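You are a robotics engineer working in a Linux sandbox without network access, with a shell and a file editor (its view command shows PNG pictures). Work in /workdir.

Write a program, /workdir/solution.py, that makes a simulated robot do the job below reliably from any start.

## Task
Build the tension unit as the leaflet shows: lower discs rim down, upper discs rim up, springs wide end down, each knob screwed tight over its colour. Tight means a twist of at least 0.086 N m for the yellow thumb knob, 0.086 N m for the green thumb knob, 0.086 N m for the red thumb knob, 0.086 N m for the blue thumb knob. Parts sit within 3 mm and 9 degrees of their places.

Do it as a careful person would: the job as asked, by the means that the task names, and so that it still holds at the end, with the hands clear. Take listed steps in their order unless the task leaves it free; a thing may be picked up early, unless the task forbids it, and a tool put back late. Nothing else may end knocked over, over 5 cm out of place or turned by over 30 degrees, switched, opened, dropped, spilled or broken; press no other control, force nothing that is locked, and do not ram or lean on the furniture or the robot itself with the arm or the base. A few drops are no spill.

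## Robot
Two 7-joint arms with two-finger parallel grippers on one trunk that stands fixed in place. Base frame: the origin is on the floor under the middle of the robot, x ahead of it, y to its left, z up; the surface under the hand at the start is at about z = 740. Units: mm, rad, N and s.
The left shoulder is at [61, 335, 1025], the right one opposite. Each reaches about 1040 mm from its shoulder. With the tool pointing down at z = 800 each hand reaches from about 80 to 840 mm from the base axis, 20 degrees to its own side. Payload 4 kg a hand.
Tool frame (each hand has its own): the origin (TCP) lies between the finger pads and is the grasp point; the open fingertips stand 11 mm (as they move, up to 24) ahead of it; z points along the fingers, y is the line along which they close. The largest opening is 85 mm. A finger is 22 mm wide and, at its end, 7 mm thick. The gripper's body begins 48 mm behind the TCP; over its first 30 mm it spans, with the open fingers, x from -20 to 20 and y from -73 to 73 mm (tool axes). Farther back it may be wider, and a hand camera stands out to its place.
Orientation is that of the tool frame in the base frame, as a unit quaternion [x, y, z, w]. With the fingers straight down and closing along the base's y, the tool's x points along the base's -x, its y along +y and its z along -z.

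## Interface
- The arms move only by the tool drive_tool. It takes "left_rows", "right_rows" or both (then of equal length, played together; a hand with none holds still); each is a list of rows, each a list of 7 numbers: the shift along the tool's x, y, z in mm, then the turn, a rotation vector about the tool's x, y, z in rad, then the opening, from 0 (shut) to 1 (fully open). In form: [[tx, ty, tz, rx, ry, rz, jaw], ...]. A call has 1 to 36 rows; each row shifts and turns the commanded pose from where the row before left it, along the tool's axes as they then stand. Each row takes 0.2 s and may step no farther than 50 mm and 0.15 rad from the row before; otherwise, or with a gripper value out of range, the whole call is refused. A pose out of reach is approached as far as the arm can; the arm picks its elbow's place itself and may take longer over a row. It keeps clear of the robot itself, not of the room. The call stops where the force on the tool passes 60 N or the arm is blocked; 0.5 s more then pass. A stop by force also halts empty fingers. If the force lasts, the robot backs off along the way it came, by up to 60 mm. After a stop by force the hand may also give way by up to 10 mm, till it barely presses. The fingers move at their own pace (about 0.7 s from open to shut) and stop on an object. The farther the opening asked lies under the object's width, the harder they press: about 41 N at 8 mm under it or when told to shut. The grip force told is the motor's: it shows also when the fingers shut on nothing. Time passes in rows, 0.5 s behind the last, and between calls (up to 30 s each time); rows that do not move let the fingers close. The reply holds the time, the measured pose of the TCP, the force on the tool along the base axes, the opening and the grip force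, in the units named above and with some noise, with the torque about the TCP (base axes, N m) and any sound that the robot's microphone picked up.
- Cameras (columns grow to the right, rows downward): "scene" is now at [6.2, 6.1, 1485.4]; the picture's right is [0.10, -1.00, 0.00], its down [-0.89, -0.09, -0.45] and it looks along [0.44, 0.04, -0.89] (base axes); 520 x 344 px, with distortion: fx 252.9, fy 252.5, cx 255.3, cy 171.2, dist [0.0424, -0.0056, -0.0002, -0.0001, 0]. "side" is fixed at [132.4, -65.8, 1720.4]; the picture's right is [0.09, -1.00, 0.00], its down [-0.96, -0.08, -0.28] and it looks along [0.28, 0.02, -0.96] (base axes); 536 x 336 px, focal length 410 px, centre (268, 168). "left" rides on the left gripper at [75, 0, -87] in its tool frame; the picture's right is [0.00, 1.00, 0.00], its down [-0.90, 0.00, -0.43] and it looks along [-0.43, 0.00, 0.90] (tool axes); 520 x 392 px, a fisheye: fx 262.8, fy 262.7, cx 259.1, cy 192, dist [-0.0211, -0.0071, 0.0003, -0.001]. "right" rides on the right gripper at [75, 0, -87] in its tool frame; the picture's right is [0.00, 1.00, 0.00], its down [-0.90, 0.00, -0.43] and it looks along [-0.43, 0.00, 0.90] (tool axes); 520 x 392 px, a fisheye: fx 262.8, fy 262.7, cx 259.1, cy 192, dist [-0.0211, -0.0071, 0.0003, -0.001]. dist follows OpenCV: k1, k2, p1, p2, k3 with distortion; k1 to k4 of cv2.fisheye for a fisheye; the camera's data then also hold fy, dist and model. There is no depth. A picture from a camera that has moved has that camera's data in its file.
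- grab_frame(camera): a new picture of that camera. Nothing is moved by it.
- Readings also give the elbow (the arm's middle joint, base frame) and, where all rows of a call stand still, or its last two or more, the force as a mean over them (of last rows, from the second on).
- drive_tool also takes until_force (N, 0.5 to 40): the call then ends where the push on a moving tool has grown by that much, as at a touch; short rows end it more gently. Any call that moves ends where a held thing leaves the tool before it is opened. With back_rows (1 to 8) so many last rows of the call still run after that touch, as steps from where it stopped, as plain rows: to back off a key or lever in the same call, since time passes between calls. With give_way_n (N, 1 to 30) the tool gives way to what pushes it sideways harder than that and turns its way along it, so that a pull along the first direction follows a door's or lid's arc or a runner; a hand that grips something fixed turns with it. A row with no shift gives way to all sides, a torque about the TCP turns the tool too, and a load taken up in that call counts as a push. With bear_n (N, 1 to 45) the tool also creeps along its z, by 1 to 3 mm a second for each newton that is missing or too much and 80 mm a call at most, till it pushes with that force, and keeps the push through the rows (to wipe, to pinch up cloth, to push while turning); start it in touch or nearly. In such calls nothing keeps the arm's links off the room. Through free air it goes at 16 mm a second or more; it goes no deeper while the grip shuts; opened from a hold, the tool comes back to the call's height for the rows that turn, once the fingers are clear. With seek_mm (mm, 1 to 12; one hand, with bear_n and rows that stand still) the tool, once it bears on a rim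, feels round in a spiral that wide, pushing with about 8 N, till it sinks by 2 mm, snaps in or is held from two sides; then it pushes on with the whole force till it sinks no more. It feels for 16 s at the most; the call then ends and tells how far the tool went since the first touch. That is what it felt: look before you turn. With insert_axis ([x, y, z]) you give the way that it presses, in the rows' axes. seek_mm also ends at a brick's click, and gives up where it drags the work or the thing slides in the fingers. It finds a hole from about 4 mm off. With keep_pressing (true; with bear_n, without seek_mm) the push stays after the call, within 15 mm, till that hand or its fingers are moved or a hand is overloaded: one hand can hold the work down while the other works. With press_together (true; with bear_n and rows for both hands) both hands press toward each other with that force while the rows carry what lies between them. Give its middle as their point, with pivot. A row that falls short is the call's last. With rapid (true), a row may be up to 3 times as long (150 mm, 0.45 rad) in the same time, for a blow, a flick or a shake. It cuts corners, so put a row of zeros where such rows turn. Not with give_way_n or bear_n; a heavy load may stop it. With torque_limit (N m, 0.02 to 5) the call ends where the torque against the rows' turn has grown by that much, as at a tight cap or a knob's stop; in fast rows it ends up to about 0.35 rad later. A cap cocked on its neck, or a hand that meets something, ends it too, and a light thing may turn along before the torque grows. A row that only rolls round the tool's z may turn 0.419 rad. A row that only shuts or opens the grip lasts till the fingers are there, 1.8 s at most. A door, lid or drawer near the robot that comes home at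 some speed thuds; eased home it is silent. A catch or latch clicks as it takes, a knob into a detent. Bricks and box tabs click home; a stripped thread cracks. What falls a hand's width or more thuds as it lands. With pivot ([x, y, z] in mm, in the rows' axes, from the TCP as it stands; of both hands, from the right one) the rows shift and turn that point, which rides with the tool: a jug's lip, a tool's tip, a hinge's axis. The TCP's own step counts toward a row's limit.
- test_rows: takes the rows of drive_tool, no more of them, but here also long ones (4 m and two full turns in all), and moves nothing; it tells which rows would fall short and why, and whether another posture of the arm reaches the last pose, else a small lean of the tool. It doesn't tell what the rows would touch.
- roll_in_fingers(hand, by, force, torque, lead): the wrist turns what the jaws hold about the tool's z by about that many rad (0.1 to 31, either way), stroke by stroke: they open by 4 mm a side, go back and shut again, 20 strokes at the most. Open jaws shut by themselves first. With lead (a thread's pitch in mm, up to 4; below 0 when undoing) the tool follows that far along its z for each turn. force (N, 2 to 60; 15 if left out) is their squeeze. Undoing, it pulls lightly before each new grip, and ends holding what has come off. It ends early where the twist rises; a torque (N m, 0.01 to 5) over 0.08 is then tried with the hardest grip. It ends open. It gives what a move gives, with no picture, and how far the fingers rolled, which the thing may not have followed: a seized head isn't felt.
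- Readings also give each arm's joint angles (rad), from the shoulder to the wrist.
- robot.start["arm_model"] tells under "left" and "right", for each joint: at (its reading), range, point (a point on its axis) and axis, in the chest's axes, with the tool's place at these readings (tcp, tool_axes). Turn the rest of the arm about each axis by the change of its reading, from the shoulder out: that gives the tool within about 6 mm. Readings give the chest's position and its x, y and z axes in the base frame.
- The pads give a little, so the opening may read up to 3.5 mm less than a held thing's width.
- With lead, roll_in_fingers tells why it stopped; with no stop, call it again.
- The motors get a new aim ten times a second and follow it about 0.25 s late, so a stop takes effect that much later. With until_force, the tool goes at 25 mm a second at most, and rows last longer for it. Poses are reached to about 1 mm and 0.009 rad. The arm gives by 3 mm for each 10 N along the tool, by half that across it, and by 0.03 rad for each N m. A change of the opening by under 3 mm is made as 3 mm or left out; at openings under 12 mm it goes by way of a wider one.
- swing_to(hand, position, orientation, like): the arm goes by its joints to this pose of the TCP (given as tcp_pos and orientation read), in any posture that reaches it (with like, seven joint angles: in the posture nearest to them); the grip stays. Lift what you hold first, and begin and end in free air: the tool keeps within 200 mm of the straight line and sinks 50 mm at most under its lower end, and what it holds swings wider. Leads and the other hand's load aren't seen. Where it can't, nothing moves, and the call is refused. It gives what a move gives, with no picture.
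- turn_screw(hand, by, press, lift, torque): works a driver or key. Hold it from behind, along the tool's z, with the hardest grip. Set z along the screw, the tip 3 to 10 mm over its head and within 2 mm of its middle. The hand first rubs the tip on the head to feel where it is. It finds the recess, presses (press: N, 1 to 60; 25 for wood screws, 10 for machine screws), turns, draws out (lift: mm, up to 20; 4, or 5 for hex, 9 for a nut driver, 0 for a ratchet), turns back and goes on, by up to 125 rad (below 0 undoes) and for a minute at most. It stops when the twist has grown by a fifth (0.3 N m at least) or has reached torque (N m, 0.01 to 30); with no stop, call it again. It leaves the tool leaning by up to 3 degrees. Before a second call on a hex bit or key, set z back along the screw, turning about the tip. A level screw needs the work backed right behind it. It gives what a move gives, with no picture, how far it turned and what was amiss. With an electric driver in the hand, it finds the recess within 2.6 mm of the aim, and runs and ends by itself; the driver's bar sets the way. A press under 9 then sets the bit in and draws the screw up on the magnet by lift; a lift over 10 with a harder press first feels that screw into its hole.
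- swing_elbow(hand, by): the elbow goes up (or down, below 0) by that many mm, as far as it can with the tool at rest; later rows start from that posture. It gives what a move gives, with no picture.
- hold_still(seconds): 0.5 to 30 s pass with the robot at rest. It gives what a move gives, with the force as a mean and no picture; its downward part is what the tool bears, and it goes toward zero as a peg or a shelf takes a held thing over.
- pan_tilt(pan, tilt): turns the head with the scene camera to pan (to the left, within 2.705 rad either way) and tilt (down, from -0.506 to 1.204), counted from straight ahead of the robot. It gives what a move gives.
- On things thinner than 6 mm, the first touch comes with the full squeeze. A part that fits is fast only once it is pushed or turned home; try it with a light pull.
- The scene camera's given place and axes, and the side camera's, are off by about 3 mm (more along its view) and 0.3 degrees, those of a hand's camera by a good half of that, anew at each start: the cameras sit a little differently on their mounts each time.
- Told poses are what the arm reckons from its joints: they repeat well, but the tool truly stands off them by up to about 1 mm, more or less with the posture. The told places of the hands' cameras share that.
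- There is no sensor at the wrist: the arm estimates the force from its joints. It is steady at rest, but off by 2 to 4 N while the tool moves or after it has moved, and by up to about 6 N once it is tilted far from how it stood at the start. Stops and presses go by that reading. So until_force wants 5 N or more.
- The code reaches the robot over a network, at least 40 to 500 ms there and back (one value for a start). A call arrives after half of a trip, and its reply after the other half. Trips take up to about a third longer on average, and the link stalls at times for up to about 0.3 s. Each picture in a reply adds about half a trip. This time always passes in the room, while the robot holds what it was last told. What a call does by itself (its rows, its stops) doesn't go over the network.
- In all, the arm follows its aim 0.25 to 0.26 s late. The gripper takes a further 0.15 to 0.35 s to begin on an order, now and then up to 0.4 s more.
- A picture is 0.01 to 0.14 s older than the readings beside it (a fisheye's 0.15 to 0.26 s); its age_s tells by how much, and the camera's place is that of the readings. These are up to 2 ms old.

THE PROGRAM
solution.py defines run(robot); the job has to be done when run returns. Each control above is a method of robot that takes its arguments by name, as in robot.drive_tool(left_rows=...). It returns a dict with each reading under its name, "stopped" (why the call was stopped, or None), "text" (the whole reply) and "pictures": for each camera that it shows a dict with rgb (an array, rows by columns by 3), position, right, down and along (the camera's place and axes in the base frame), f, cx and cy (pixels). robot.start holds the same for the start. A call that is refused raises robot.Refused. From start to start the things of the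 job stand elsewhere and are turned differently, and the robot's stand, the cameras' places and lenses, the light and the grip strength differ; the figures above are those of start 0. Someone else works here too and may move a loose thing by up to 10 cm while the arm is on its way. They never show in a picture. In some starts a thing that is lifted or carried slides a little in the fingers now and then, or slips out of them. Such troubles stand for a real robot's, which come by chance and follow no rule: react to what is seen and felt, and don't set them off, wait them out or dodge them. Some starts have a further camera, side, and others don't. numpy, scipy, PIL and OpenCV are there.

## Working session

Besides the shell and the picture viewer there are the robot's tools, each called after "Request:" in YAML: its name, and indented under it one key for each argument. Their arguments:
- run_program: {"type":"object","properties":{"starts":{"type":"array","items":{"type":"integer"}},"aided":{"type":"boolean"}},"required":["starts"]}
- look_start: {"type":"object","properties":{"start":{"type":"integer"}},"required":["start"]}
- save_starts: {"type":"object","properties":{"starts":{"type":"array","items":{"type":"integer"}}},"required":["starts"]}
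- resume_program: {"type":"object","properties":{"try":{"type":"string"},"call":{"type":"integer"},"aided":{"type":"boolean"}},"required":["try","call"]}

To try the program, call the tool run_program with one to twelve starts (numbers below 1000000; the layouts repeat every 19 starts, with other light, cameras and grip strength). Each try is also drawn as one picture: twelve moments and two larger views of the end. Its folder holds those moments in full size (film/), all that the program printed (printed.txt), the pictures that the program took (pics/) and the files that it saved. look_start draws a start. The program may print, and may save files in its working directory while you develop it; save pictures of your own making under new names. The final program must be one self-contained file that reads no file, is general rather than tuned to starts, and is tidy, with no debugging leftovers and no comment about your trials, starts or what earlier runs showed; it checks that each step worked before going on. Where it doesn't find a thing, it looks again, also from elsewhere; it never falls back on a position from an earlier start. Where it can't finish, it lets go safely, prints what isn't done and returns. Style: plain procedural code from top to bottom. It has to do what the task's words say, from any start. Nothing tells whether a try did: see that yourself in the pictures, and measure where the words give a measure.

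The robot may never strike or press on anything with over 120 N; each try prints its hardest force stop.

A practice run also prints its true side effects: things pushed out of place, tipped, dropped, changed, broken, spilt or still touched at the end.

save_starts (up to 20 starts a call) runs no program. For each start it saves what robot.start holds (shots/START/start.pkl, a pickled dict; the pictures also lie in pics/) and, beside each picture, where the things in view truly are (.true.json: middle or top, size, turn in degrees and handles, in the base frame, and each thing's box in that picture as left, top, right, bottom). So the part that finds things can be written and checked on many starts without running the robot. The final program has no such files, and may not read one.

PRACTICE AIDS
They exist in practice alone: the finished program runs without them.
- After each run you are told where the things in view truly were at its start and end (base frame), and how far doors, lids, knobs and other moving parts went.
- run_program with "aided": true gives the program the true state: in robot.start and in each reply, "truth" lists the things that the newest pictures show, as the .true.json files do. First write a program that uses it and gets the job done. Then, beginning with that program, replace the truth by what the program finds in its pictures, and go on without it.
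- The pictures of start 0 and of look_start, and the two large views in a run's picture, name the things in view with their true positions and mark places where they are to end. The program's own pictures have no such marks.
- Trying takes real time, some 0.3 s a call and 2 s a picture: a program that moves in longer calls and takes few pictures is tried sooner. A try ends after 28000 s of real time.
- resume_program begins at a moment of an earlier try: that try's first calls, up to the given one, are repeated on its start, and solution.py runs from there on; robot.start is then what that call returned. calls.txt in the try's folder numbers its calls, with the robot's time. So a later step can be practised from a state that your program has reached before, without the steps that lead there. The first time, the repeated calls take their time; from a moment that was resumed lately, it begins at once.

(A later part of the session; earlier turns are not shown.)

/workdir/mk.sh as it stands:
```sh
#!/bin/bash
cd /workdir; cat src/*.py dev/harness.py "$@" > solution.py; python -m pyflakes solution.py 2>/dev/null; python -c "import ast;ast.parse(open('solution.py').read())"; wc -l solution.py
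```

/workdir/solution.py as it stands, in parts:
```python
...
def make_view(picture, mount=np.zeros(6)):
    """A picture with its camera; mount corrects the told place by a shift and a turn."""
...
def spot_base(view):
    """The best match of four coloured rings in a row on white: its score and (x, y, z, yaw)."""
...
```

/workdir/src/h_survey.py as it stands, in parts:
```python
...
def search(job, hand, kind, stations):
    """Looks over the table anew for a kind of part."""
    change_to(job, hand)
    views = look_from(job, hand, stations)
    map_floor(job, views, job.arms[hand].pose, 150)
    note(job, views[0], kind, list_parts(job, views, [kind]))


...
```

Request:
run_program:
  starts: [40,12,3,15]

```text
start 40: the program ran to its end; ended at 55 s after 18 calls; force stops 0; side effects: none; picture: runs/038_start40/film.png
truly, at the start (base frame, mm): eyelet bar middle [334.0, 74.0, 750.0], turned 95.0 degrees; tension disc middle [365.0, 249.0, 758.0], turned 102.0 degrees; tension disc middle [355.0, 298.0, 761.0], turned 102.0 degrees; tension spring middle [336.0, -149.0, 757.0], turned -89.0 degrees; tension disc middle [416.0, 259.0, 758.0], turned 102.0 degrees; tension disc middle [406.0, 308.0, 761.0], turned 102.0 degrees; tension spring middle [388.0, -148.0, 757.0], turned -89.0 degrees; tension disc middle [467.0, 270.0, 758.0], turned 102.0 degrees; tension disc middle [457.0, 319.0, 761.0], turned 102.0 degrees; tension spring middle [440.0, -147.0, 757.0], turned -89.0 degrees; tension disc middle [518.0, 280.0, 758.0], turned 102.0 degrees; tension disc middle [508.0, 329.0, 761.0], turned 102.0 degrees; tension spring middle [492.0, -146.0, 757.0], turned -89.0 degrees; yellow thumb knob middle [449.0, -189.0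, 757.0], turned -130.0 degrees; green thumb knob middle [300.0, -67.0, 749.0], turned 98.0 degrees; red thumb knob middle [534.0, -54.0, 749.0], turned -70.0 degrees
truly, at the end (base frame, mm): eyelet bar middle [334.0, 74.0, 750.0], turned 95.0 degrees; tension disc middle [365.0, 249.0, 758.0], turned 102.0 degrees; tension disc middle [355.0, 298.0, 761.0], turned 102.0 degrees; tension spring middle [336.0, -149.0, 757.0], turned -89.0 degrees; tension disc middle [416.0, 259.0, 758.0], turned 102.0 degrees; tension disc middle [406.0, 308.0, 761.0], turned 102.0 degrees; tension spring middle [388.0, -148.0, 757.0], turned -89.0 degrees; tension disc middle [467.0, 270.0, 758.0], turned 102.0 degrees; tension disc middle [457.0, 319.0, 761.0], turned 102.0 degrees; tension spring middle [440.0, -147.0, 757.0], turned -89.0 degrees; tension disc middle [518.0, 280.0, 758.0], turned 102.0 degrees; tension disc middle [508.0, 329.0, 761.0], turned 102.0 degrees; tension spring middle [492.0, -146.0, 757.0], turned -89.0 degrees; yellow thumb knob middle [449.0, -189.0, 757.0], turned -130.0 degrees; green thumb knob middle [300.0, -67.0, 749.0], turned 98.0 degrees; red thumb knob middle [534.0, -54.0, 749.0], turned -70.0 degrees
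[-0.6   0.14  0.29  1.83 -0.04  1.18  2.6 ] 
   #4 t=17.8 drive r n=19  [461.4, 52.3, 855.2] yaw -1.434 z(-0.000 0.003) op 85.3 g 0.0 F [-1.4, -0.4, -0.3] Tz 0.09 q [ 0.54  0.8  -0.4   1.37  0.33  1.04  0.71] 
   #5 t=20.8 drive r n=12  [465.9, -7.2, 890.3] yaw -0.323 z(-0.004 0.001) op 85.3 g 0.0 F [-1.3, 0.6, -0.4] Tz -0.02 q [ 0.27  0.76 -0.71  1.46  0.52  1.12  1.74] 
   #6 t=23.6 drive r n=11  [449.3, 37.9, 856.6] yaw 0.563 z(0.285 0.185) op 85.3 g 0.1 F [0.3, -0.8, -0.9] Tz 0.05 q [ 0.32  0.69 -0.74  1.84  1.02  0.64  2.04] 
   #7 t=25.5 drive r n=7  [364.1, -22.0, 980.8] yaw 0.599 z(0.000 0.000) op 85.3 g 0.0 F [-0.2, -0.1, 0.0] Tz -0.07 q [ 0.12  0.57 -1.06  1.61  0.52  1.26  2.46] 
   #8 t=27.7 drive r n=8  [469.6, -202.5, 979.4] yaw 0.106 z(-0.004 -0.000) op 85.3 g 0.1 F [-1.0, 0.2, 0.5] Tz 0.19 q [-0.33  0.53 -0.96  1.63  0.45  1.23  2.52] 
   #9 t=29.5 drive r n=6  [374.7, -182.1, 979.7] yaw 0.244 z(-0.001 -0.004) op 85.3 g 0.1 F [0.5, -0.6, 0.3] Tz 0.14 q [-0.41  0.35 -1.11  1.87  0.35  1.13  2.56] 
   #10 t=33.3 drive r n=16  [290.5, -590.8, 1008.2] yaw -1.443 z(-0.002 0.004) op 85.3 g 0.1 F [-0.7, 0.7, 0.2] Tz 0.16 q [-1.36  0.19 -0.6   1.81  0.11  1.18  2.42] 
   #11 t=37.3 drive l n=17  [459.4, 22.7, 853.9] yaw 1.537 z(0.003 -0.000) op 85.3 g 0.1 F [-0.5, 1.6, 1.0] Tz 0.15 q [ 0.57  0.66 -0.14  1.58  0.11  0.9   0.86] 
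   #12 t=40.3 drive l n=12  [464.1, 82.9, 889.7] yaw 0.450 z(0.003 0.003) op 85.3 g 0.0 F [1.6, 0.7, 0.8] Tz 0.06 q [ 0.25  0.6  -0.46  1.64  0.31  0.98  1.87] 
   #13 t=43.0 drive l n=11  [449.2, 38.1, 856.3] yaw -0.453 z(0.310 -0.148) op 85.3 g 0.1 F [-0.3, 1.5, 0.4] Tz -0.02 q [ 0.38  0.53 -0.43  2.01  0.81  0.43  2.16] 
   #14 t=44.7 drive l n=4  [463.1, 77.9, 979.8] yaw -0.366 z(0.001 -0.004) op 85.3 g 0.1 F [0.6, 0.8, -1.1] Tz 0.1 q [ 0.13  0.54 -0.68  1.48  0.35  1.24  2.65] 
   #15 t=46.7 drive l n=7  [443.9, 238.6, 979.6] yaw -0.046 z(-0.002 0.004) op 85.3 g 0.1 F [0.9, 1.3, 0.5] Tz 0.06 q [-0.24  0.34 -0.63  1.74  0.23  1.13  2.73] 
   #16 t=48.5 drive l n=6  [354.2, 317.9, 980.3] yaw 0.150 z(-0.002 0.004) op 85.3 g 0.1 F [0.1, 0.7, 0.5] Tz -0.01 q [-0.51  0.08 -0.58  2.02  0.05  1.06  2.89] 
   #17 t=50.7 drive l n=8  [354.5, 97.3, 980.8] yaw -0.476 z(-0.004 0.001) op 85.3 g 0.1 F [1.4, 1.5, 2.0] Tz 0.16 q [ 0.03  0.34 -0.83  1.79  0.27  1.13  2.67] 
   #18 t=54.9 drive l n=18  [289.8, 590.5, 1009.5] yaw 1.445 z(-0.002 -0.004) op 85.3 g 0.1 F [0.9, -1.1, 0.0] Tz 0.12 q [-0.88  0.14 -0.04  1.83  0.01  1.18  2.54]

start 12: the program ran to its end; ended at 54 s after 18 calls; force stops 0; side effects: none; picture: runs/038_start12/film.png
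truly, at the start (base frame, mm): eyelet bar middle [340.0, 320.0, 750.0], turned 91.0 degrees; tension disc middle [404.0, 239.0, 758.0], turned 98.0 degrees; tension disc middle [398.0, 289.0, 761.0], turned 98.0 degrees; tension spring middle [395.0, -120.0, 757.0], turned -100.0 degrees; tension disc middle [456.0, 246.0, 758.0], turned 98.0 degrees; tension disc middle [449.0, 296.0, 761.0], turned 98.0 degrees; tension spring middle [446.0, -129.0, 757.0], turned -100.0 degrees; tension disc middle [507.0, 253.0, 758.0], turned 98.0 degrees; tension disc middle [501.0, 303.0, 761.0], turned 98.0 degrees; tension spring middle [497.0, -138.0, 757.0], turned -100.0 degrees; tension disc middle [559.0, 260.0, 758.0], turned 98.0 degrees; tension disc middle [552.0, 310.0, 761.0], turned 98.0 degrees; tension spring middle [548.0, -147.0, 757.0], turned -100.0 degrees; yellow thumb knob middle [488.0, -176.0, 757.0], turned 28.0 degrees; green thumb knob middle [318.0, -121.0, 749.0], turned 127.0 degrees; red thumb knob middle [682.0, -213.0, 749.0], turned -153.0 degrees
truly, at the end (base frame, mm): eyelet bar middle [340.0, 320.0, 750.0], turned 91.0 degrees; tension disc middle [404.0, 239.0, 758.0], turned 98.0 degrees; tension disc middle [398.0, 289.0, 761.0], turned 98.0 degrees; tension spring middle [395.0, -120.0, 757.0], turned -100.0 degrees; tension disc middle [456.0, 246.0, 758.0], turned 98.0 degrees; tension disc middle [449.0, 296.0, 761.0], turned 98.0 degrees; tension spring middle [446.0, -129.0, 757.0], turned -100.0 degrees; tension disc middle [507.0, 253.0, 758.0], turned 98.0 degrees; tension disc middle [501.0, 303.0, 761.0], turned 98.0 degrees; tension spring middle [497.0, -138.0, 757.0], turned -100.0 degrees; tension disc middle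 [559.0, 260.0, 758.0], turned 98.0 degrees; tension disc middle [552.0, 310.0, 761.0], turned 98.0 degrees; tension spring middle [548.0, -147.0, 757.0], turned -100.0 degrees; yellow thumb knob middle [488.0, -176.0, 757.0], turned 28.0 degrees; green thumb knob middle [318.0, -121.0, 749.0], turned 127.0 degrees; red thumb knob middle [682.0, -213.0, 749.0], turned -153.0 degrees
.0] Tz 0.22 q [-0.78  0.13  0.08  1.84 -0.01  1.17  2.57] 
   #4 t=17.5 drive r n=19  [510.5, 54.7, 853.2] yaw -1.487 z(-0.004 -0.004) op 85.2 g 0.0 F [0.6, 1.1, -0.2] Tz 0.12 q [ 0.69  0.84 -0.04  1.2   0.03  1.11  0.93] 
   #5 t=20.4 drive r n=12  [515.2, -5.1, 888.9] yaw -0.374 z(0.001 0.004) op 85.2 g 0.0 F [-0.6, 0.9, -0.9] Tz 0.17 q [ 0.43  0.75 -0.34  1.31  0.26  1.12  1.97] 
   #6 t=23.2 drive r n=11  [500.1, 40.1, 856.5] yaw 0.504 z(0.298 0.162) op 85.2 g 0.0 F [0.1, 0.1, 1.2] Tz 0.26 q [ 0.49  0.67 -0.39  1.7   0.65  0.56  2.37] 
   #7 t=25.1 drive r n=7  [415.1, -19.8, 979.3] yaw 0.520 z(0.002 0.001) op 85.2 g 0.0 F [0.4, 1.1, -0.1] Tz 0.08 q [ 0.31  0.52 -0.65  1.49  0.33  1.23  2.66] 
   #8 t=27.3 drive r n=8  [521.4, -200.2, 979.8] yaw 0.086 z(0.004 0.000) op 85.2 g 0.2 F [0.0, 1.2, 0.8] Tz 0.12 q [-0.05  0.51 -0.5   1.47  0.25  1.23  2.74] 
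   #9 t=29.1 drive r n=6  [425.9, -180.0, 979.7] yaw 0.198 z(-0.002 -0.002) op 85.2 g 0.1 F [1.1, 0.9, 0.8] Tz 0.22 q [-0.06  0.34 -0.59  1.74  0.21  1.13  2.74] 
   #10 t=32.8 drive r n=16  [289.9, -589.7, 1009.2] yaw -1.443 z(0.001 0.002) op 85.2 g 0.1 F [0.7, 0.1, -0.5] Tz 0.2 q [-0.81  0.14  0.05  1.84 -0.01  1.17  2.56] 
   #11 t=36.8 drive l n=17  [512.3, 25.3, 853.8] yaw 1.605 z(-0.004 0.004) op 85.2 g 0.1 F [0.1, 0.7, 0.6] Tz 0.05 q [ 0.46  0.76 -0.24  1.4   0.19  1.01  0.8 ] 
   #12 t=39.7 drive l n=12  [516.8, 85.6, 889.4] yaw 0.501 z(0.003 -0.005) op 85.2 g 0.2 F [1.3, -0.6, 1.0] Tz 0.02 q [ 0.17  0.71 -0.55  1.48  0.4   1.07  1.84] 
   #13 t=42.5 drive l n=11  [501.0, 40.3, 857.1] yaw -0.389 z(0.318 -0.131) op 85.2 g 0.1 F [1.9, 1.4, 1.7] Tz -0.11 q [ 0.25  0.62 -0.55  1.87  0.87  0.54  2.15] 
   #14 t=44.1 drive l n=4  [515.6, 79.9, 979.8] yaw -0.311 z(-0.003 -0.004) op 85.2 g 0.1 F [1.3, 1.0, 1.9] Tz 0.07 q [ 0.1   0.67 -0.75  1.3   0.44  1.34  2.62] 
   #15 t=46.0 drive l n=7  [495.5, 240.0, 979.9] yaw -0.010 z(-0.002 0.000) op 85.2 g 0.0 F [1.6, 0.0, 1.8] Tz 0.09 q [-0.28  0.48 -0.73  1.58  0.34  1.21  2.64] 
   #16 t=47.8 drive l n=6  [405.9, 320.3, 980.1] yaw 0.166 z(0.004 0.002) op 85.2 g 0.1 F [1.8, -0.1, 1.7] Tz 0.04 q [-0.59  0.24 -0.74  1.89  0.18  1.08  2.75] 
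   #17 t=50.0 drive l n=8  [405.5, 99.5, 980.3] yaw -0.397 z(-0.004 0.003) op 85.2 g 0.1 F [0.5, -0.1, 0.2] Tz 0.01 q [-0.02  0.46 -0.88  1.67  0.38  1.2   2.58] 
   #18 t=53.9 drive l n=17  [289.3, 590.6, 1010.0] yaw 1.448 z(0.004 0.001) op 85.2 g 0.0 F [1.3, -0.2, 0.9] Tz 0.24 q [-1.03  0.14 -0.2   1.83  0.03  1.17  2.52]

start 3: the program ran to its end; ended at 55 s after 18 calls; force stops 0; side effects: none; picture: runs/038_start3/film.png
truly, at the start (base frame, mm): eyelet bar middle [463.0, 543.0, 750.0], turned 177.0 degrees; tension disc middle [462.0, 404.0, 758.0], turned 95.0 degrees; tension disc middle [457.0, 454.0, 761.0], turned 95.0 degrees; tension spring middle [453.0, 43.0, 757.0], turned -91.0 degrees; tension disc middle [513.0, 409.0, 758.0], turned 95.0 degrees; tension disc middle [509.0, 458.0, 761.0], turned 95.0 degrees; tension spring middle [505.0, 43.0, 757.0], turned -91.0 degrees; tension disc middle [565.0, 413.0, 758.0], turned 95.0 degrees; tension disc middle [561.0, 463.0, 761.0], turned 95.0 degrees; tension spring middle [557.0, 42.0, 757.0], turned -91.0 degrees; tension disc middle [617.0, 418.0, 758.0], turned 95.0 degrees; tension disc middle [613.0, 468.0, 761.0], turned 95.0 degrees; tension spring middle [609.0, 42.0, 757.0], turned -91.0 degrees; yellow thumb knob middle [556.0, -8.0, 757.0], turned -91.0 degrees; green thumb knob middle [423.0, 131.0, 749.0], turned -167.0 degrees; red thumb knob middle [683.0, -13.0, 749.0], turned 131.0 degrees
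truly, at the end (base frame, mm): eyelet bar middle [463.0, 543.0, 750.0], turned 177.0 degrees; tension disc middle [462.0, 404.0, 758.0], turned 95.0 degrees; tension disc middle [457.0, 454.0, 761.0], turned 95.0 degrees; tension spring middle [453.0, 43.0, 757.0], turned -91.0 degrees; tension disc middle [513.0, 409.0, 758.0], turned 95.0 degrees; tension disc middle [509.0, 458.0, 761.0], turned 95.0 degrees; tension spring middle [505.0, 43.0, 757.0], turned -91.0 degrees; tension disc middle [565.0, 413.0, 758.0], turned 95.0 degrees; tension disc middle [561.0, 463.0, 761.0], turned 95.0 degrees; tension spring middle [557.0, 42.0, 757.0], turned -91.0 degrees; tension disc middle [617.0, 418.0, 758.0], turned 95.0 degrees; tension disc middle [613.0, 468.0, 761.0], turned 95.0 degrees; tension spring middle [609.0, 42.0, 757.0], turned -91.0 degrees; yellow thumb knob middle [556.0, -8.0, 757.0], turned -91.0 degrees; green thumb knob middle [423.0, 131.0, 749.0], turned -167.0 degrees; red thumb knob middle [683.0, -13.0, 749.0], turned 131.0 degrees
3  0.14  0.48  1.84 -0.07  1.18  2.63] 
   #4 t=18.8 drive r n=23  [560.3, 252.5, 854.9] yaw -1.345 z(0.127 0.148) op 85.0 g 0.0 F [0.3, -1.4, 0.2] Tz 0.08 q [ 0.9   1.2   0.19  0.42 -0.19  1.32  0.99] 
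   #5 t=22.3 drive r n=15  [564.8, 193.4, 890.3] yaw -0.194 z(0.065 0.072) op 85.0 g 0.0 F [0.8, -1.4, -0.1] Tz 0.15 q [ 0.82  1.14  0.09  0.44 -0.09  1.47  2.17] 
   #6 t=25.1 drive r n=11  [549.8, 237.9, 857.0] yaw 0.661 z(0.270 0.213) op 85.0 g 0.1 F [1.2, 0.1, -1.3] Tz 0.22 q [ 0.87  0.99 -0.04  0.94  0.14  0.87  2.84] 
   #7 t=27.0 drive r n=7  [463.9, 178.0, 980.3] yaw 0.707 z(0.004 0.001) op 85.0 g 0.1 F [1.2, 0.0, -1.2] Tz 0.02 q [ 0.88  0.92 -0.08  0.62  0.07  1.59  2.92] 
   #8 t=29.1 drive r n=8  [568.6, -2.6, 980.4] yaw 0.378 z(0.002 0.002) op 85.0 g 0.0 F [0.7, 0.7, -0.8] Tz 0.1 q [ 0.56  0.77 -0.02  0.92  0.01  1.45  2.94] 
   #9 t=30.9 drive r n=6  [474.3, 17.9, 980.1] yaw 0.501 z(-0.001 -0.002) op 85.0 g 0.0 F [1.3, 1.0, 0.1] Tz 0.03 q [ 0.67  0.6  -0.05  1.23  0.04  1.31  2.92] 
   #10 t=35.0 drive r n=18  [290.1, -590.1, 1010.1] yaw -1.443 z(-0.003 -0.000) op 85.0 g 0.0 F [-0.2, -0.7, 0.5] Tz 0.06 q [-0.19  0.15  0.76  1.85 -0.11  1.18  2.69] 
   #11 t=38.4 drive l n=14  [559.6, 223.3, 854.6] yaw 1.984 z(0.001 0.002) op 85.0 g 0.0 F [-0.8, -0.8, 0.2] Tz -0.19 q [ 0.41  0.68  0.32  1.56 -0.24  0.94  1.15] 
   #12 t=41.3 drive l n=12  [564.3, 282.9, 889.9] yaw 0.904 z(-0.002 -0.001) op 85.0 g 0.1 F [0.3, -0.1, 0.4] Tz -0.06 q [ 0.12  0.61  0.04  1.53 -0.03  1.    2.17] 
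   #13 t=44.0 drive l n=11  [549.5, 238.0, 856.0] yaw 0.007 z(0.344 0.005) op 85.0 g 0.0 F [-1.2, -0.3, 2.7] Tz -0.02 q [ 0.21  0.5  -0.04  1.98  0.33  0.34  2.6 ] 
   #14 t=45.7 drive l n=4  [563.7, 278.6, 980.1] yaw 0.092 z(-0.002 -0.000) op 85.0 g 0.1 F [-0.4, -0.8, -0.6] Tz -0.22 q [-0.02  0.53 -0.2   1.37  0.1   1.25  2.87] 
   #15 t=47.7 drive l n=7  [544.7, 438.0, 979.7] yaw 0.415 z(0.002 0.000) op 85.0 g 0.2 F [0.1, 0.3, 0.5] Tz -0.06 q [-0.27  0.5  -0.07  1.42  0.04  1.23  2.92] 
   #16 t=49.4 drive l n=6  [454.3, 518.2, 979.9] yaw 0.635 z(0.001 0.003) op 85.0 g 0.0 F [-0.4, -1.3, -0.9] Tz -0.24 q [-0.45  0.36 -0.01  1.63  0.01  1.15  2.95] 
   #17 t=51.6 drive l n=8  [454.2, 298.1, 980.9] yaw 0.106 z(0.000 -0.002) op 85.0 g 0.0 F [-0.3, 0.4, 0.3] Tz -0.12 q [-0.12  0.29 -0.26  1.75  0.08  1.11  2.88] 
   #18 t=54.7 drive l n=13  [289.6, 589.7, 1010.0] yaw 1.445 z(0.003 -0.000) op 85.0 g 0.2 F [-0.2, -0.8, -0.6] Tz 0.01 q [-0.66  0.13  0.22  1.84 -0.03  1.17  2.58]

start 15: the program ran to its end; ended at 63 s after 18 calls; force stops 0; side effects: none; picture: runs/038_start15/film.png
truly, at the start (base frame, mm): eyelet bar middle [337.0, 379.0, 750.0], turned -88.0 degrees; tension disc middle [406.0, 355.0, 758.0], turned 105.0 degrees; tension disc middle [393.0, 403.0, 761.0], turned 105.0 degrees; tension spring middle [373.0, 30.0, 757.0], turned -99.0 degrees; tension disc middle [456.0, 368.0, 758.0], turned 105.0 degrees; tension disc middle [443.0, 417.0, 761.0], turned 105.0 degrees; tension spring middle [424.0, 22.0, 757.0], turned -99.0 degrees; tension disc middle [506.0, 382.0, 758.0], turned 105.0 degrees; tension disc middle [493.0, 430.0, 761.0], turned 105.0 degrees; tension spring middle [475.0, 14.0, 757.0], turned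 -99.0 degrees; tension disc middle [556.0, 395.0, 758.0], turned 105.0 degrees; tension disc middle [543.0, 444.0, 761.0], turned 105.0 degrees; tension spring middle [527.0, 5.0, 757.0], turned -99.0 degrees; yellow thumb knob middle [468.0, -36.0, 757.0], turned -99.0 degrees; green thumb knob middle [355.0, 165.0, 749.0], turned 93.0 degrees; red thumb knob middle [523.0, -57.0, 757.0], turned -100.0 degrees
truly, at the end (base frame, mm): eyelet bar middle [337.0, 379.0, 750.0], turned -88.0 degrees; tension disc middle [406.0, 355.0, 758.0], turned 105.0 degrees; tension disc middle [393.0, 403.0, 761.0], turned 105.0 degrees; tension spring middle [373.0, 30.0, 757.0], turned -99.0 degrees; tension disc middle [456.0, 368.0, 758.0], turned 105.0 degrees; tension disc middle [443.0, 417.0, 761.0], turned 105.0 degrees; tension spring middle [424.0, 22.0, 757.0], turned -99.0 degrees; tension disc middle [506.0, 382.0, 758.0], turned 105.0 degrees; tension disc middle [493.0, 430.0, 761.0], turned 105.0 degrees; tension spring middle [475.0, 14.0, 757.0], turned -99.0 degrees; tension disc middle [556.0, 395.0, 758.0], turned 105.0 degrees; tension disc middle [543.0, 444.0, 761.0], turned 105.0 degrees; tension spring middle [527.0, 5.0, 757.0], turned -99.0 degrees; yellow thumb knob middle [468.0, -36.0, 757.0], turned -99.0 degrees; green thumb knob middle [355.0, 165.0, 749.0], turned 93.0 degrees; red thumb knob middle [523.0, -57.0, 757.0], turned -100.0 degrees
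0.14  0.49  1.85 -0.07  1.17  2.64] 
   #4 t=20.6 drive r n=22  [505.6, 205.0, 853.3] yaw -1.324 z(0.000 -0.003) op 85.2 g 0.0 F [-0.6, 1.3, 1.0] Tz -0.04 q [ 0.81  1.16 -0.27  0.52  0.25  1.47  0.87] 
   #5 t=24.3 drive r n=13  [510.7, 144.9, 889.1] yaw -0.184 z(-0.002 0.004) op 85.2 g 0.0 F [0.1, 0.7, -0.7] Tz -0.11 q [ 0.65  1.01 -0.47  0.8   0.4   1.4   1.97] 
   #6 t=27.4 drive r n=11  [495.1, 189.7, 855.7] yaw 0.678 z(0.264 0.210) op 85.2 g 0.1 F [0.3, -0.2, 0.1] Tz 0.06 q [ 0.63  0.9  -0.56  1.28  0.74  0.81  2.43] 
   #7 t=29.9 drive r n=7  [410.3, 129.5, 979.4] yaw 0.730 z(0.002 0.005) op 85.2 g 0.1 F [0.1, 1.2, -0.1] Tz -0.06 q [ 0.61  0.79 -0.72  1.06  0.49  1.45  2.65] 
   #8 t=32.5 drive r n=8  [515.6, -50.3, 979.7] yaw 0.356 z(0.004 0.003) op 85.2 g 0.1 F [-0.7, 0.4, -1.9] Tz -0.03 q [ 0.21  0.67 -0.64  1.25  0.39  1.34  2.66] 
   #9 t=34.7 drive r n=6  [420.0, -30.5, 979.7] yaw 0.501 z(0.001 -0.006) op 85.2 g 0.0 F [-0.8, 0.7, -0.2] Tz -0.01 q [ 0.24  0.54 -0.72  1.5   0.37  1.25  2.63] 
   #10 t=39.3 drive r n=18  [290.0, -590.7, 1010.6] yaw -1.439 z(-0.006 0.002) op 85.2 g 0.0 F [-1.3, 0.8, -1.4] Tz 0.05 q [-0.84  0.14  0.01  1.83  0.    1.18  2.55] 
   #11 t=43.1 drive l n=14  [504.7, 175.0, 853.7] yaw 1.855 z(0.000 -0.003) op 85.2 g 0.1 F [1.3, 0.7, -0.6] Tz 0.0 q [ 0.5   0.6   0.26  1.71 -0.19  0.85  1.12] 
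   #12 t=46.6 drive l n=12  [510.3, 235.0, 889.1] yaw 0.788 z(-0.003 0.001) op 85.2 g 0.2 F [0.3, 1.5, -0.9] Tz 0.03 q [ 0.19  0.53 -0.02  1.7   0.01  0.92  2.14] 
   #13 t=49.8 drive l n=11  [494.4, 189.6, 856.0] yaw -0.115 z(0.343 -0.038) op 85.2 g 0.1 F [0.3, 0.4, -1.1] Tz -0.05 q [ 0.32  0.43 -0.07  2.11  0.44  0.28  2.48] 
   #14 t=52.1 drive l n=4  [509.6, 229.9, 980.2] yaw -0.026 z(-0.002 0.000) op 85.2 g 0.1 F [0.6, 1.4, 0.6] Tz 0.01 q [ 0.04  0.43 -0.26  1.54  0.11  1.19  2.85] 
   #15 t=54.5 drive l n=7  [490.1, 390.5, 979.9] yaw 0.330 z(0.000 0.000) op 85.2 g 0.0 F [1.1, 1.9, -0.3] Tz -0.06 q [-0.22  0.36 -0.11  1.63  0.04  1.15  2.91] 
   #16 t=56.6 drive l n=6  [400.3, 469.4, 979.4] yaw 0.582 z(-0.001 0.002) op 85.2 g 0.1 F [0.6, 0.3, -1.2] Tz 0.07 q [-0.41  0.21 -0.02  1.84  0.01  1.08  2.95] 
   #17 t=59.2 drive l n=8  [400.5, 249.5, 980.4] yaw -0.038 z(-0.000 -0.002) op 85.2 g 0.1 F [1.7, 2.4, -1.3] Tz 0.02 q [-0.04  0.19 -0.32  1.88  0.07  1.08  2.88] 
   #18 t=63.0 drive l n=14  [290.1, 590.8, 1009.5] yaw 1.445 z(0.005 -0.003) op 85.2 g 0.1 F [-0.1, 0.2, -0.6] Tz -0.05 q [-0.64  0.13  0.24  1.84 -0.04  1.17  2.6 ]
```

```bash
cd /workdir; for s in 40 12 3 15; do head -4 runs/038_start$s/printed.txt | cut -c1-420; echo; done
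python - <<'E'
import re,glob,numpy as np
# q3 at park over the course of earlier runs
for f in sorted(glob.glob('/workdir/runs/036*/printed.txt'))+sorted(glob.glob('/workdir/runs/023*/printed.txt')):
    out={'l':[],'r':[]}
    for l in open(f):
        m=re.search(r'drive (\w) n=\d+ +\[([-\d.]+), ([-\d.]+), ([-\d.]+)\].* q \[([^\]]*)\]',l)
        if m and abs(abs(float(m[3]))-590)<5 and float(m[4])>1000: out[m[1]].append(round(float(m[5].split()[0]),1))
    print(f[14:26],out)
E
```

```text
   #1 t=4.0 drive r n=14  [289.6, -590.6, 1009.8] yaw -1.442 z(-0.000 0.003) op 85.3 g 0.1 F [0.1, 0.6, 0.0] Tz 0.03 q [ 1.2  -0.66  1.44  1.86  0.66  1.43  1.78] 
   #2 t=10.0 swing r n=0 {'position': [290.0, -590.0, 1010.0], 'like': [-0.85, 0.2, 0.0, 1.8, 0.0, 1.2, 2.3], 'orientation': [0.6604920095616017, 0.7508330741951083, 0.0, 0.0]} [289.5, -589.9, 1009.5] yaw -1.439 z(0.004 -0.001) op 85.3 g 0.0 F [0.3, 0.0, -0.7] Tz 0.23 q [-0.88  0.14 -0.03  1.84  0.    1.17  2.55] 
   #3 t=13.4 drive l n=14  [289.9, 590.6, 1009.9] yaw 1.442 z(-0.005 -0.004) op 85.3 g 0.0 F [0.4, 0.3, 1.0] Tz 0.17 q [-0.6   0.14  0.29  1.83 -0.04  1.18  2.6 ] 
   #4 t=17.8 drive r n=19  [461.4, 52.3, 855.2] yaw -1.434 z(-0.000 0.003) op 85.3 g 0.0 F [-1.4, -0.4, -0.3] Tz 0.09 q [ 0.54  0.8  -0.4   1.37  0.33  1.04  0.71] 

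   #1 t=8.2 drive r n=36  [307.6, -572.1, 1010.0] yaw -1.815 z(0.006 -0.001) op 85.2 g 0.1 F [0.7, 1.1, 0.6] Tz 0.21 q [-0.45  0.13  0.38  1.85 -0.06  1.17  2.17] 
   #2 t=9.7 drive r n=5  [290.6, -589.8, 1010.0] yaw -1.439 z(0.001 0.002) op 85.2 g 0.1 F [0.8, 1.6, 0.2] Tz 0.29 q [-0.53  0.13  0.36  1.84 -0.05  1.17  2.62] 
   #3 t=13.1 drive l n=14  [289.0, 590.1, 1010.0] yaw 1.439 z(0.003 -0.000) op 85.2 g 0.1 F [1.7, -0.4, 0.0] Tz 0.22 q [-0.78  0.13  0.08  1.84 -0.01  1.17  2.57] 
   #4 t=17.5 drive r n=19  [510.5, 54.7, 853.2] yaw -1.487 z(-0.004 -0.004) op 85.2 g 0.0 F [0.6, 1.1, -0.2] Tz 0.12 q [ 0.69  0.84 -0.04  1.2   0.03  1.11  0.93] 

   #1 t=4.1 drive r n=15  [290.2, -590.3, 1011.0] yaw -1.439 z(0.000 -0.003) op 85.0 g 0.0 F [2.7, -0.6, 0.9] Tz 0.11 q [-0.24  0.15  0.71  1.85 -0.1   1.18  2.68] 
   #2 t=11.9 drive l n=36  [305.9, 576.4, 1015.5] yaw 1.815 z(0.004 -0.001) op 85.0 g 0.1 F [-0.1, -0.6, 0.0] Tz -0.05 q [-0.35  0.13  0.5   1.83 -0.07  1.19  2.21] 
   #3 t=13.4 drive l n=5  [290.1, 590.1, 1010.6] yaw 1.445 z(0.001 -0.002) op 85.0 g 0.0 F [0.7, -0.1, 0.4] Tz -0.31 q [-0.43  0.14  0.48  1.84 -0.07  1.18  2.63] 
   #4 t=18.8 drive r n=23  [560.3, 252.5, 854.9] yaw -1.345 z(0.127 0.148) op 85.0 g 0.0 F [0.3, -1.4, 0.2] Tz 0.08 q [ 0.9   1.2   0.19  0.42 -0.19  1.32  0.99] 

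   #1 t=4.7 drive r n=17  [289.5, -590.2, 1010.0] yaw -1.443 z(0.002 0.006) op 85.2 g 0.1 F [0.5, 1.9, 0.3] Tz -0.02 q [-0.7   0.13  0.18  1.84 -0.03  1.18  2.59] 
   #2 t=13.0 drive l n=36  [306.0, 574.7, 1013.7] yaw 1.816 z(0.002 -0.001) op 85.2 g 0.1 F [1.7, 2.1, -1.2] Tz 0.17 q [-0.34  0.13  0.51  1.84 -0.07  1.19  2.2 ] 
   #3 t=15.0 drive l n=5  [289.6, 590.1, 1008.9] yaw 1.442 z(0.004 -0.002) op 85.2 g 0.1 F [2.8, -0.2, 0.0] Tz 0.06 q [-0.43  0.14  0.49  1.85 -0.07  1.17  2.64] 
   #4 t=20.6 drive r n=22  [505.6, 205.0, 853.3] yaw -1.324 z(0.000 -0.003) op 85.2 g 0.0 F [-0.6, 1.3, 1.0] Tz -0.04 q [ 0.81  1.16 -0.27  0.52  0.25  1.47  0.87] 

036_start33/ {'l': [0.1, 0.1], 'r': [-0.8]}
036_start40/ {'l': [0.3, -0.7, -0.7, -1.8, -1.7, -1.9, -1.9, -2.0, -1.9, -1.9, -1.9, -1.9, -1.9, -1.9], 'r': [1.1, 1.1, 1.1, 1.4, 1.4, 1.3, 1.4, 1.4, 1.4, -1.2, -1.9, -1.9, -1.9]}
036_start41/ {'l': [0.5, 0.9], 'r': [0.2]}
036_start43/ {'l': [0.1, 0.2], 'r': [-0.5, -1.9]}
036_start44/ {'l': [0.1, 0.3], 'r': [0.0]}
036_start45/ {'l': [0.2, 1.3], 'r': [-0.3, -1.7]}
036_start46/ {'l': [0.2, -0.1, 0.4, 0.6, 0.8], 'r': [-0.4, -0.4, -0.3, -0.4]}
036_start47/ {'l': [-0.7, -0.0], 'r': [-0.1]}
036_start48/ {'l': [-0.6, 1.2], 'r': [-0.2]}
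036_start49/ {'l': [-0.2, 0.4], 'r': [-0.6]}
036_start50/ {'l': [0.1, -0.5], 'r': [-1.0, -1.8]}
036_start51/ {'l': [-0.5, 1.2], 'r': [-0.3]}
023_start19/ {'l': [0.3, -0.0], 'r': [-0.1, -1.9]}
023_start20/ {'l': [-0.2, -0.8], 'r': [-1.1, -1.9]}
023_start21/ {'l': [-0.0, 0.3], 'r': [-0.0, -1.8]}
023_start22/ {'l': [0.5, 0.7], 'r': [0.4]}
023_start23/ {'l': [-0.0, 1.2], 'r': [-0.9]}
023_start24/ {'l': [-0.3, -1.1], 'r': [-1.5, -1.8]}
023_start25/ {'l': [-1.6, 0.4], 'r': [0.2, -2.0]}
023_start26/ {'l': [0.1, -0.3, -0.3], 'r': [-0.8, -1.1, -1.7]}
023_start27/ {'l': [0.0, -0.4, 0.4, 0.6, 0.8], 'r': [-0.2, -0.3, -0.5, -0.4]}
023_start28/ {'l': [-0.7, -0.2], 'r': [-0.6]}
023_start29/ {'l': [-0.0, -0.8, -0.4], 'r': [-0.2, -0.5]}
023_start30/ {'l': [0.1, 0.8], 'r': [-1.3]}
```

Request:
save_starts:
  starts: [1000,1001,1002,1003,1004,1005,1006,1007,1008,1009,1010,1011,1012,1013,1014,1015,1016,1017,1018,40]

```text
shots/1000: start.pkl, pics/000_scene.true.json, pics/000_right.true.json, pics/000_left.true.json, pics/000_side.true.json
shots/1001: start.pkl, pics/000_scene.true.json, pics/000_right.true.json, pics/000_left.true.json, pics/000_side.true.json
shots/1002: start.pkl, pics/000_scene.true.json, pics/000_right.true.json, pics/000_left.true.json, pics/000_side.true.json
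shots/1003: start.pkl, pics/000_scene.true.json, pics/000_right.true.json, pics/000_left.true.json, pics/000_side.true.json
shots/1004: start.pkl, pics/000_scene.true.json, pics/000_right.true.json, pics/000_left.true.json, pics/000_side.true.json
shots/1005: start.pkl, pics/000_scene.true.json, pics/000_right.true.json, pics/000_left.true.json, pics/000_side.true.json
shots/1006: start.pkl, pics/000_scene.true.json, pics/000_right.true.json, pics/000_left.true.json, pics/000_side.true.json
shots/1007: start.pkl, pics/000_scene.true.json, pics/000_right.true.json, pics/000_left.true.json, pics/000_side.true.json
shots/1008: start.pkl, pics/000_scene.true.json, pics/000_right.true.json, pics/000_left.true.json, pics/000_side.true.json
shots/1009: start.pkl, pics/000_scene.true.json, pics/000_right.true.json, pics/000_left.true.json, pics/000_side.true.json
shots/1010: start.pkl, pics/000_scene.true.json, pics/000_right.true.json, pics/000_left.true.json, pics/000_side.true.json
shots/1011: start.pkl, pics/000_scene.true.json, pics/000_right.true.json, pics/000_left.true.json, pics/000_side.true.json
shots/1012: start.pkl, pics/000_scene.true.json, pics/000_right.true.json, pics/000_left.true.json, pics/000_side.true.json
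shots/1013: start.pkl, pics/000_scene.true.json, pics/000_right.true.json, pics/000_left.true.json, pics/000_side.true.json
shots/1014: start.pkl, pics/000_scene.true.json, pics/000_right.true.json, pics/000_left.true.json, pics/000_side.true.json
shots/1015: start.pkl, pics/000_scene.true.json, pics/000_right.true.json, pics/000_left.true.json, pics/000_side.true.json
shots/1016: start.pkl, pics/000_scene.true.json, pics/000_right.true.json, pics/000_left.true.json, pics/000_side.true.json
shots/1017: start.pkl, pics/000_scene.true.json, pics/000_right.true.json, pics/000_left.true.json, pics/000_side.true.json
shots/1018: start.pkl, pics/000_scene.true.json, pics/000_right.true.json, pics/000_left.true.json, pics/000_side.true.json
shots/40: start.pkl, pics/000_scene.true.json, pics/000_right.true.json, pics/000_left.true.json, pics/000_side.true.json
```

Request:
save_starts:
  starts: [1019,1020,1021,1022,1023,1024,1025,1026,1027,1028,1029,1030,1031,1032,1033,1034,1035,1036,1037,21]

```text
shots/1019: start.pkl, pics/000_scene.true.json, pics/000_right.true.json, pics/000_left.true.json, pics/000_side.true.json
shots/1020: start.pkl, pics/000_scene.true.json, pics/000_right.true.json, pics/000_left.true.json, pics/000_side.true.json
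shots/1021: start.pkl, pics/000_scene.true.json, pics/000_right.true.json, pics/000_left.true.json, pics/000_side.true.json
shots/1022: start.pkl, pics/000_scene.true.json, pics/000_right.true.json, pics/000_left.true.json, pics/000_side.true.json
shots/1023: start.pkl, pics/000_scene.true.json, pics/000_right.true.json, pics/000_left.true.json, pics/000_side.true.json
shots/1024: start.pkl, pics/000_scene.true.json, pics/000_right.true.json, pics/000_left.true.json, pics/000_side.true.json
shots/1025: start.pkl, pics/000_scene.true.json, pics/000_right.true.json, pics/000_left.true.json, pics/000_side.true.json
shots/1026: start.pkl, pics/000_scene.true.json, pics/000_right.true.json, pics/000_left.true.json, pics/000_side.true.json
shots/1027: start.pkl, pics/000_scene.true.json, pics/000_right.true.json, pics/000_left.true.json, pics/000_side.true.json
shots/1028: start.pkl, pics/000_scene.true.json, pics/000_right.true.json, pics/000_left.true.json, pics/000_side.true.json
shots/1029: start.pkl, pics/000_scene.true.json, pics/000_right.true.json, pics/000_left.true.json, pics/000_side.true.json
shots/1030: start.pkl, pics/000_scene.true.json, pics/000_right.true.json, pics/000_left.true.json, pics/000_side.true.json
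shots/1031: start.pkl, pics/000_scene.true.json, pics/000_right.true.json, pics/000_left.true.json, pics/000_side.true.json
shots/1032: start.pkl, pics/000_scene.true.json, pics/000_right.true.json, pics/000_left.true.json, pics/000_side.true.json
shots/1033: start.pkl, pics/000_scene.true.json, pics/000_right.true.json, pics/000_left.true.json, pics/000_side.true.json
shots/1034: start.pkl, pics/000_scene.true.json, pics/000_right.true.json, pics/000_left.true.json, pics/000_side.true.json
shots/1035: start.pkl, pics/000_scene.true.json, pics/000_right.true.json, pics/000_left.true.json, pics/000_side.true.json
shots/1036: start.pkl, pics/000_scene.true.json, pics/000_right.true.json, pics/000_left.true.json, pics/000_side.true.json
shots/1037: start.pkl, pics/000_scene.true.json, pics/000_right.true.json, pics/000_left.true.json, pics/000_side.true.json
shots/21: start.pkl, pics/000_scene.true.json, pics/000_right.true.json, pics/000_left.true.json, pics/000_side.true.json
```

```bash
cd /workdir; python - <<'E'
import pickle,glob,numpy as np,json
np.set_printoptions(suppress=True,precision=2,linewidth=200)
exec(open('solution.py').read().split('# ---- dev harness')[0])
for i in [21,40]+list(range(1000,1038)):
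    s=pickle.load(open(f'shots/{i}/start.pkl','rb'))
    sc,b=max((spot_base(make_view(p)) for p in s['pictures'].values()),key=lambda m:m[0])
    print(i,i%19,np.array(s['left_joint angles']),np.array(s['left_tcp_pos']).round(),np.array(s['right_joint angles']),np.array(s['right_tcp_pos']).round(),'%.2f'%sc,b[:2])
E
```

```text
21 2 [ 0.1   0.59 -0.58  1.26  0.32  1.38  2.48] [ 531.  118. 1010.] [ 0.73  0.43  1.24  1.6  -0.41  1.4  -2.6 ] [ 470. -371. 1040.] 1.13 [470.  48.]
40 2 [ 0.28  0.37 -0.4   1.29  0.14  1.5   2.48] [ 450.   95. 1087.] [ 2.12 -0.67  1.36  1.6   0.66  1.67  2.41] [ 432. -330. 1084.] 1.21 [464.  38.]
1000 12 [-0.04  0.39 -0.77  1.45  0.27  1.41  2.4 ] [ 441.  129. 1058.] [-0.32  0.27 -0.89  1.55  0.21  1.42  2.56] [ 417. -194. 1077.] 1.13 [518.  40.]
1001 13 [-0.04  0.36 -0.39  1.44  0.14  1.37  2.79] [ 492.  230. 1048.] [ 0.01  0.25 -0.54  1.4   0.13  1.52  2.6 ] [ 428. -168. 1110.] 1.12 [516.  90.]
1002 14 [ 0.11  0.3  -0.49  1.42  0.14  1.45  2.55] [ 437.  142. 1082.] [-0.36  0.53 -0.96  1.5   0.44  1.33  2.5 ] [ 496. -223. 1009.] 1.10 [466. 140.]
1003 15 [ 0.76  0.42  1.25  1.53 -0.4   1.47 -2.64] [ 473.  360. 1064.] [ 0.02  0.6  -0.69  1.3   0.37  1.37  2.45] [ 528. -129. 1004.] 1.15 [516. 192.]
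1004 16 [ 0.64  0.51  1.2   1.49 -0.48  1.46 -2.57] [ 502.  376. 1042.] [-0.14  0.54 -0.81  1.31  0.39  1.45  2.5 ] [ 514. -175. 1045.] 1.10 [466. 186.]
1005 17 [-0.06  0.3  -0.67  1.42  0.18  1.49  2.53] [ 432.  158. 1094.] [-0.52  0.59 -1.18  1.55  0.56  1.37  2.43] [ 485. -244. 1009.] 1.13 [516. 136.]
1006 18 [-0.05  0.39 -0.46  1.38  0.17  1.41  2.74] [ 499.  215. 1056.] [-0.53  0.52 -1.2   1.39  0.48  1.55  2.52] [ 482. -252. 1082.] 1.12 [516.  86.]
1007 0 [ 0.42  0.31 -0.44  1.47  0.13  1.39  2.28] [ 374.   44. 1061.] [-0.74  0.61 -1.45  1.53  0.6   1.54  2.44] [ 461. -288. 1059.] 1.13 [516. -10.]
1008 1 [-0.1   0.45 -0.61  1.38  0.25  1.4   2.64] [ 505.  200. 1043.] [-0.67  0.58 -1.3   1.59  0.56  1.41  2.46] [ 468. -277. 1023.] 1.12 [514.  88.]
1009 2 [ 0.05  0.58 -0.64  1.29  0.34  1.38  2.47] [ 528.  129. 1010.] [ 0.55  0.45  1.13  1.36 -0.4   1.57 -2.6 ] [ 500. -395. 1091.] 1.11 [476.  42.]
1010 3 [ 0.77  0.19  0.94  1.51 -0.15  1.52 -2.97] [ 437.  323. 1111.] [ 0.35  0.42 -0.37  1.29  0.15  1.46  2.43] [ 455.  -68. 1065.] 1.13 [568. 238.]
1011 4 [ 0.11  0.32 -0.52  1.39  0.16  1.47  2.52] [ 440.  133. 1084.] [-0.62  0.57 -1.28  1.52  0.55  1.46  2.46] [ 474. -265. 1040.] 1.14 [516.  90.]
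1012 5 [-0.1   0.53 -0.72  1.37  0.35  1.37  2.52] [ 514.  174. 1020.] [-0.39  0.31 -1.04  1.46  0.27  1.51  2.49] [ 419. -190. 1102.] 1.19 [474.  94.]
1013 6 [ 0.05  0.2  -0.42  1.46  0.08  1.5   2.68] [ 420.  186. 1106.] [-0.13  0.34 -0.79  1.52  0.24  1.38  2.47] [ 432. -158. 1057.] 1.08 [466. 190.]
1014 7 [-0.08  0.35 -0.77  1.45  0.24  1.44  2.46] [ 436.  147. 1073.] [-0.87  0.52 -1.48  1.47  0.52  1.61  2.56] [ 443. -315. 1100.] 1.13 [568.  40.]
1015 8 [ 0.02  0.38 -0.69  1.43  0.24  1.42  2.43] [ 442.  125. 1061.] [-0.44  0.57 -1.17  1.42  0.53  1.49  2.44] [ 494. -227. 1049.] 1.14 [722.  90.]
1016 9 [-0.34  0.5  -0.88  1.53  0.39  1.29  2.55] [ 493.  229. 1004.] [-0.05  0.33 -0.7   1.47  0.22  1.42  2.48] [ 435. -148. 1067.] 1.18 [466. 188.]
1017 10 [-0.2   0.42 -0.68  1.4   0.27  1.41  2.66] [ 496.  220. 1051.] [-0.07  0.33 -0.74  1.4   0.22  1.5   2.48] [ 436. -148. 1093.] 1.16 [512. 138.]
1018 11 [ 0.03  0.12 -0.3   1.55  0.04  1.48  2.81] [ 401.  224. 1106.] [-0.18  0.56 -0.83  1.41  0.41  1.35  2.47] [ 512. -181. 1008.] 1.12 [466. 138.]
1019 12 [ 0.08  0.36 -0.58  1.5   0.2   1.34  2.47] [ 442.  128. 1039.] [-0.61  0.7  -1.21  1.44  0.66  1.44  2.55] [ 531. -313. 1004.] 1.16 [516.  38.]
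1020 13 [-0.2   0.55 -0.85  1.4   0.41  1.38  2.49] [ 510.  188. 1020.] [-0.47  0.56 -1.19  1.39  0.51  1.52  2.46] [ 490. -234. 1065.] 1.14 [520.  94.]
1021 14 [-0.01  0.33 -0.65  1.45  0.2   1.43  2.49] [ 436.  145. 1072.] [-0.2   0.51 -0.81  1.4   0.37  1.39  2.53] [ 507. -196. 1030.] 1.13 [470. 140.]
1022 15 [-0.25  0.37 -0.61  1.53  0.21  1.31  2.76] [ 481.  252. 1031.] [ 0.12  0.38 -0.59  1.41  0.21  1.41  2.44] [ 446. -112. 1058.] 1.18 [520. 194.]
1023 16 [-0.25  0.4  -0.65  1.51  0.24  1.31  2.71] [ 487.  241. 1026.] [ 0.12  0.59 -0.56  1.24  0.3   1.4   2.48] [ 531. -115. 1014.] 1.14 [468. 190.]
1024 17 [ 0.01  0.26 -0.55  1.4   0.13  1.52  2.59] [ 430.  165. 1107.] [-0.58  0.37 -1.27  1.57  0.35  1.47  2.43] [ 409. -209. 1081.] 1.12 [518. 140.]
1025 18 [ 0.02  0.53 -0.6   1.29  0.29  1.41  2.54] [ 522.  150. 1031.] [-0.69  0.59 -1.41  1.48  0.58  1.56  2.45] [ 467. -278. 1070.] 1.16 [518.  88.]
1026 0 [-0.05  0.35 -0.76  1.38  0.24  1.5   2.46] [ 438.  140. 1094.] [-0.86  0.68 -1.58  1.64  0.68  1.52  2.38] [ 444. -314. 1036.] 1.14 [516. -12.]
1027 1 [-0.07  0.46 -0.56  1.42  0.24  1.33  2.64] [ 507.  197. 1022.] [-0.73  0.56 -1.41  1.48  0.55  1.56  2.49] [ 461. -288. 1077.] 1.11 [520.  90.]
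1028 2 [ 0.11  0.38 -0.57  1.46  0.21  1.36  2.44] [ 444.  118. 1043.] [-0.56  0.57 -1.23  1.51  0.55  1.44  2.45] [ 482. -252. 1034.] 1.17 [466.  40.]
1029 3 [ 0.39  0.68  1.13  1.34 -0.61  1.49 -2.44] [ 556.  434. 1010.] [ 0.16  0.36 -0.53  1.32  0.18  1.51  2.48] [ 446. -114. 1093.] 1.11 [570. 240.]
1030 4 [ 0.3   0.37 -0.38  1.24  0.13  1.55  2.48] [ 450.   94. 1103.] [-0.8   0.57 -1.48  1.51  0.57  1.57  2.48] [ 453. -300. 1074.] 1.18 [524.  90.]
1031 5 [ 0.02  0.34 -0.65  1.42  0.21  1.45  2.48] [ 439.  136. 1077.] [-0.62  0.53 -1.29  1.41  0.51  1.56  2.5 ] [ 474. -267. 1084.] 1.18 [466.  90.]
1032 6 [-0.64  0.46 -1.48  1.51  0.46  1.59  2.32] [ 408.  212. 1104.] [-0.16  0.3  -0.79  1.44  0.22  1.49  2.51] [ 429. -167. 1093.] 1.14 [466. 190.]
1033 7 [-0.15  0.32 -0.81  1.43  0.23  1.49  2.49] [ 431.  162. 1092.] [-0.62  0.35 -1.29  1.56  0.34  1.49  2.45] [ 407. -215. 1088.] 1.15 [566.  38.]
1034 8 [-0.14  0.46 -0.66  1.41  0.28  1.36  2.61] [ 505.  201. 1030.] [-0.64  0.57 -1.28  1.55  0.55  1.43  2.46] [ 472. -270. 1032.] 1.15 [718.  92.]
1035 9 [ 2.2  -0.55  1.29  1.63  0.53  1.67  2.25] [ 385.  251. 1110.] [ 0.26  0.36 -0.39  1.38  0.14  1.42  2.49] [ 448. -106. 1065.] 1.12 [466. 188.]
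1036 10 [-0.38  0.39 -0.82  1.46  0.29  1.41  2.69] [ 480.  255. 1058.] [ 0.19  0.37 -0.52  1.25  0.18  1.56  2.45] [ 448. -104. 1107.] 1.13 [520. 144.]
1037 11 [-0.06  0.18 -0.49  1.55  0.09  1.43  2.71] [ 412.  203. 1085.] [-0.46  0.32 -1.12  1.5   0.29  1.5   2.48] [ 416. -198. 1097.] 1.11 [464. 140.]
```

```bash
cd /workdir; ./mk.sh
```

```text
1507 solution.py
```

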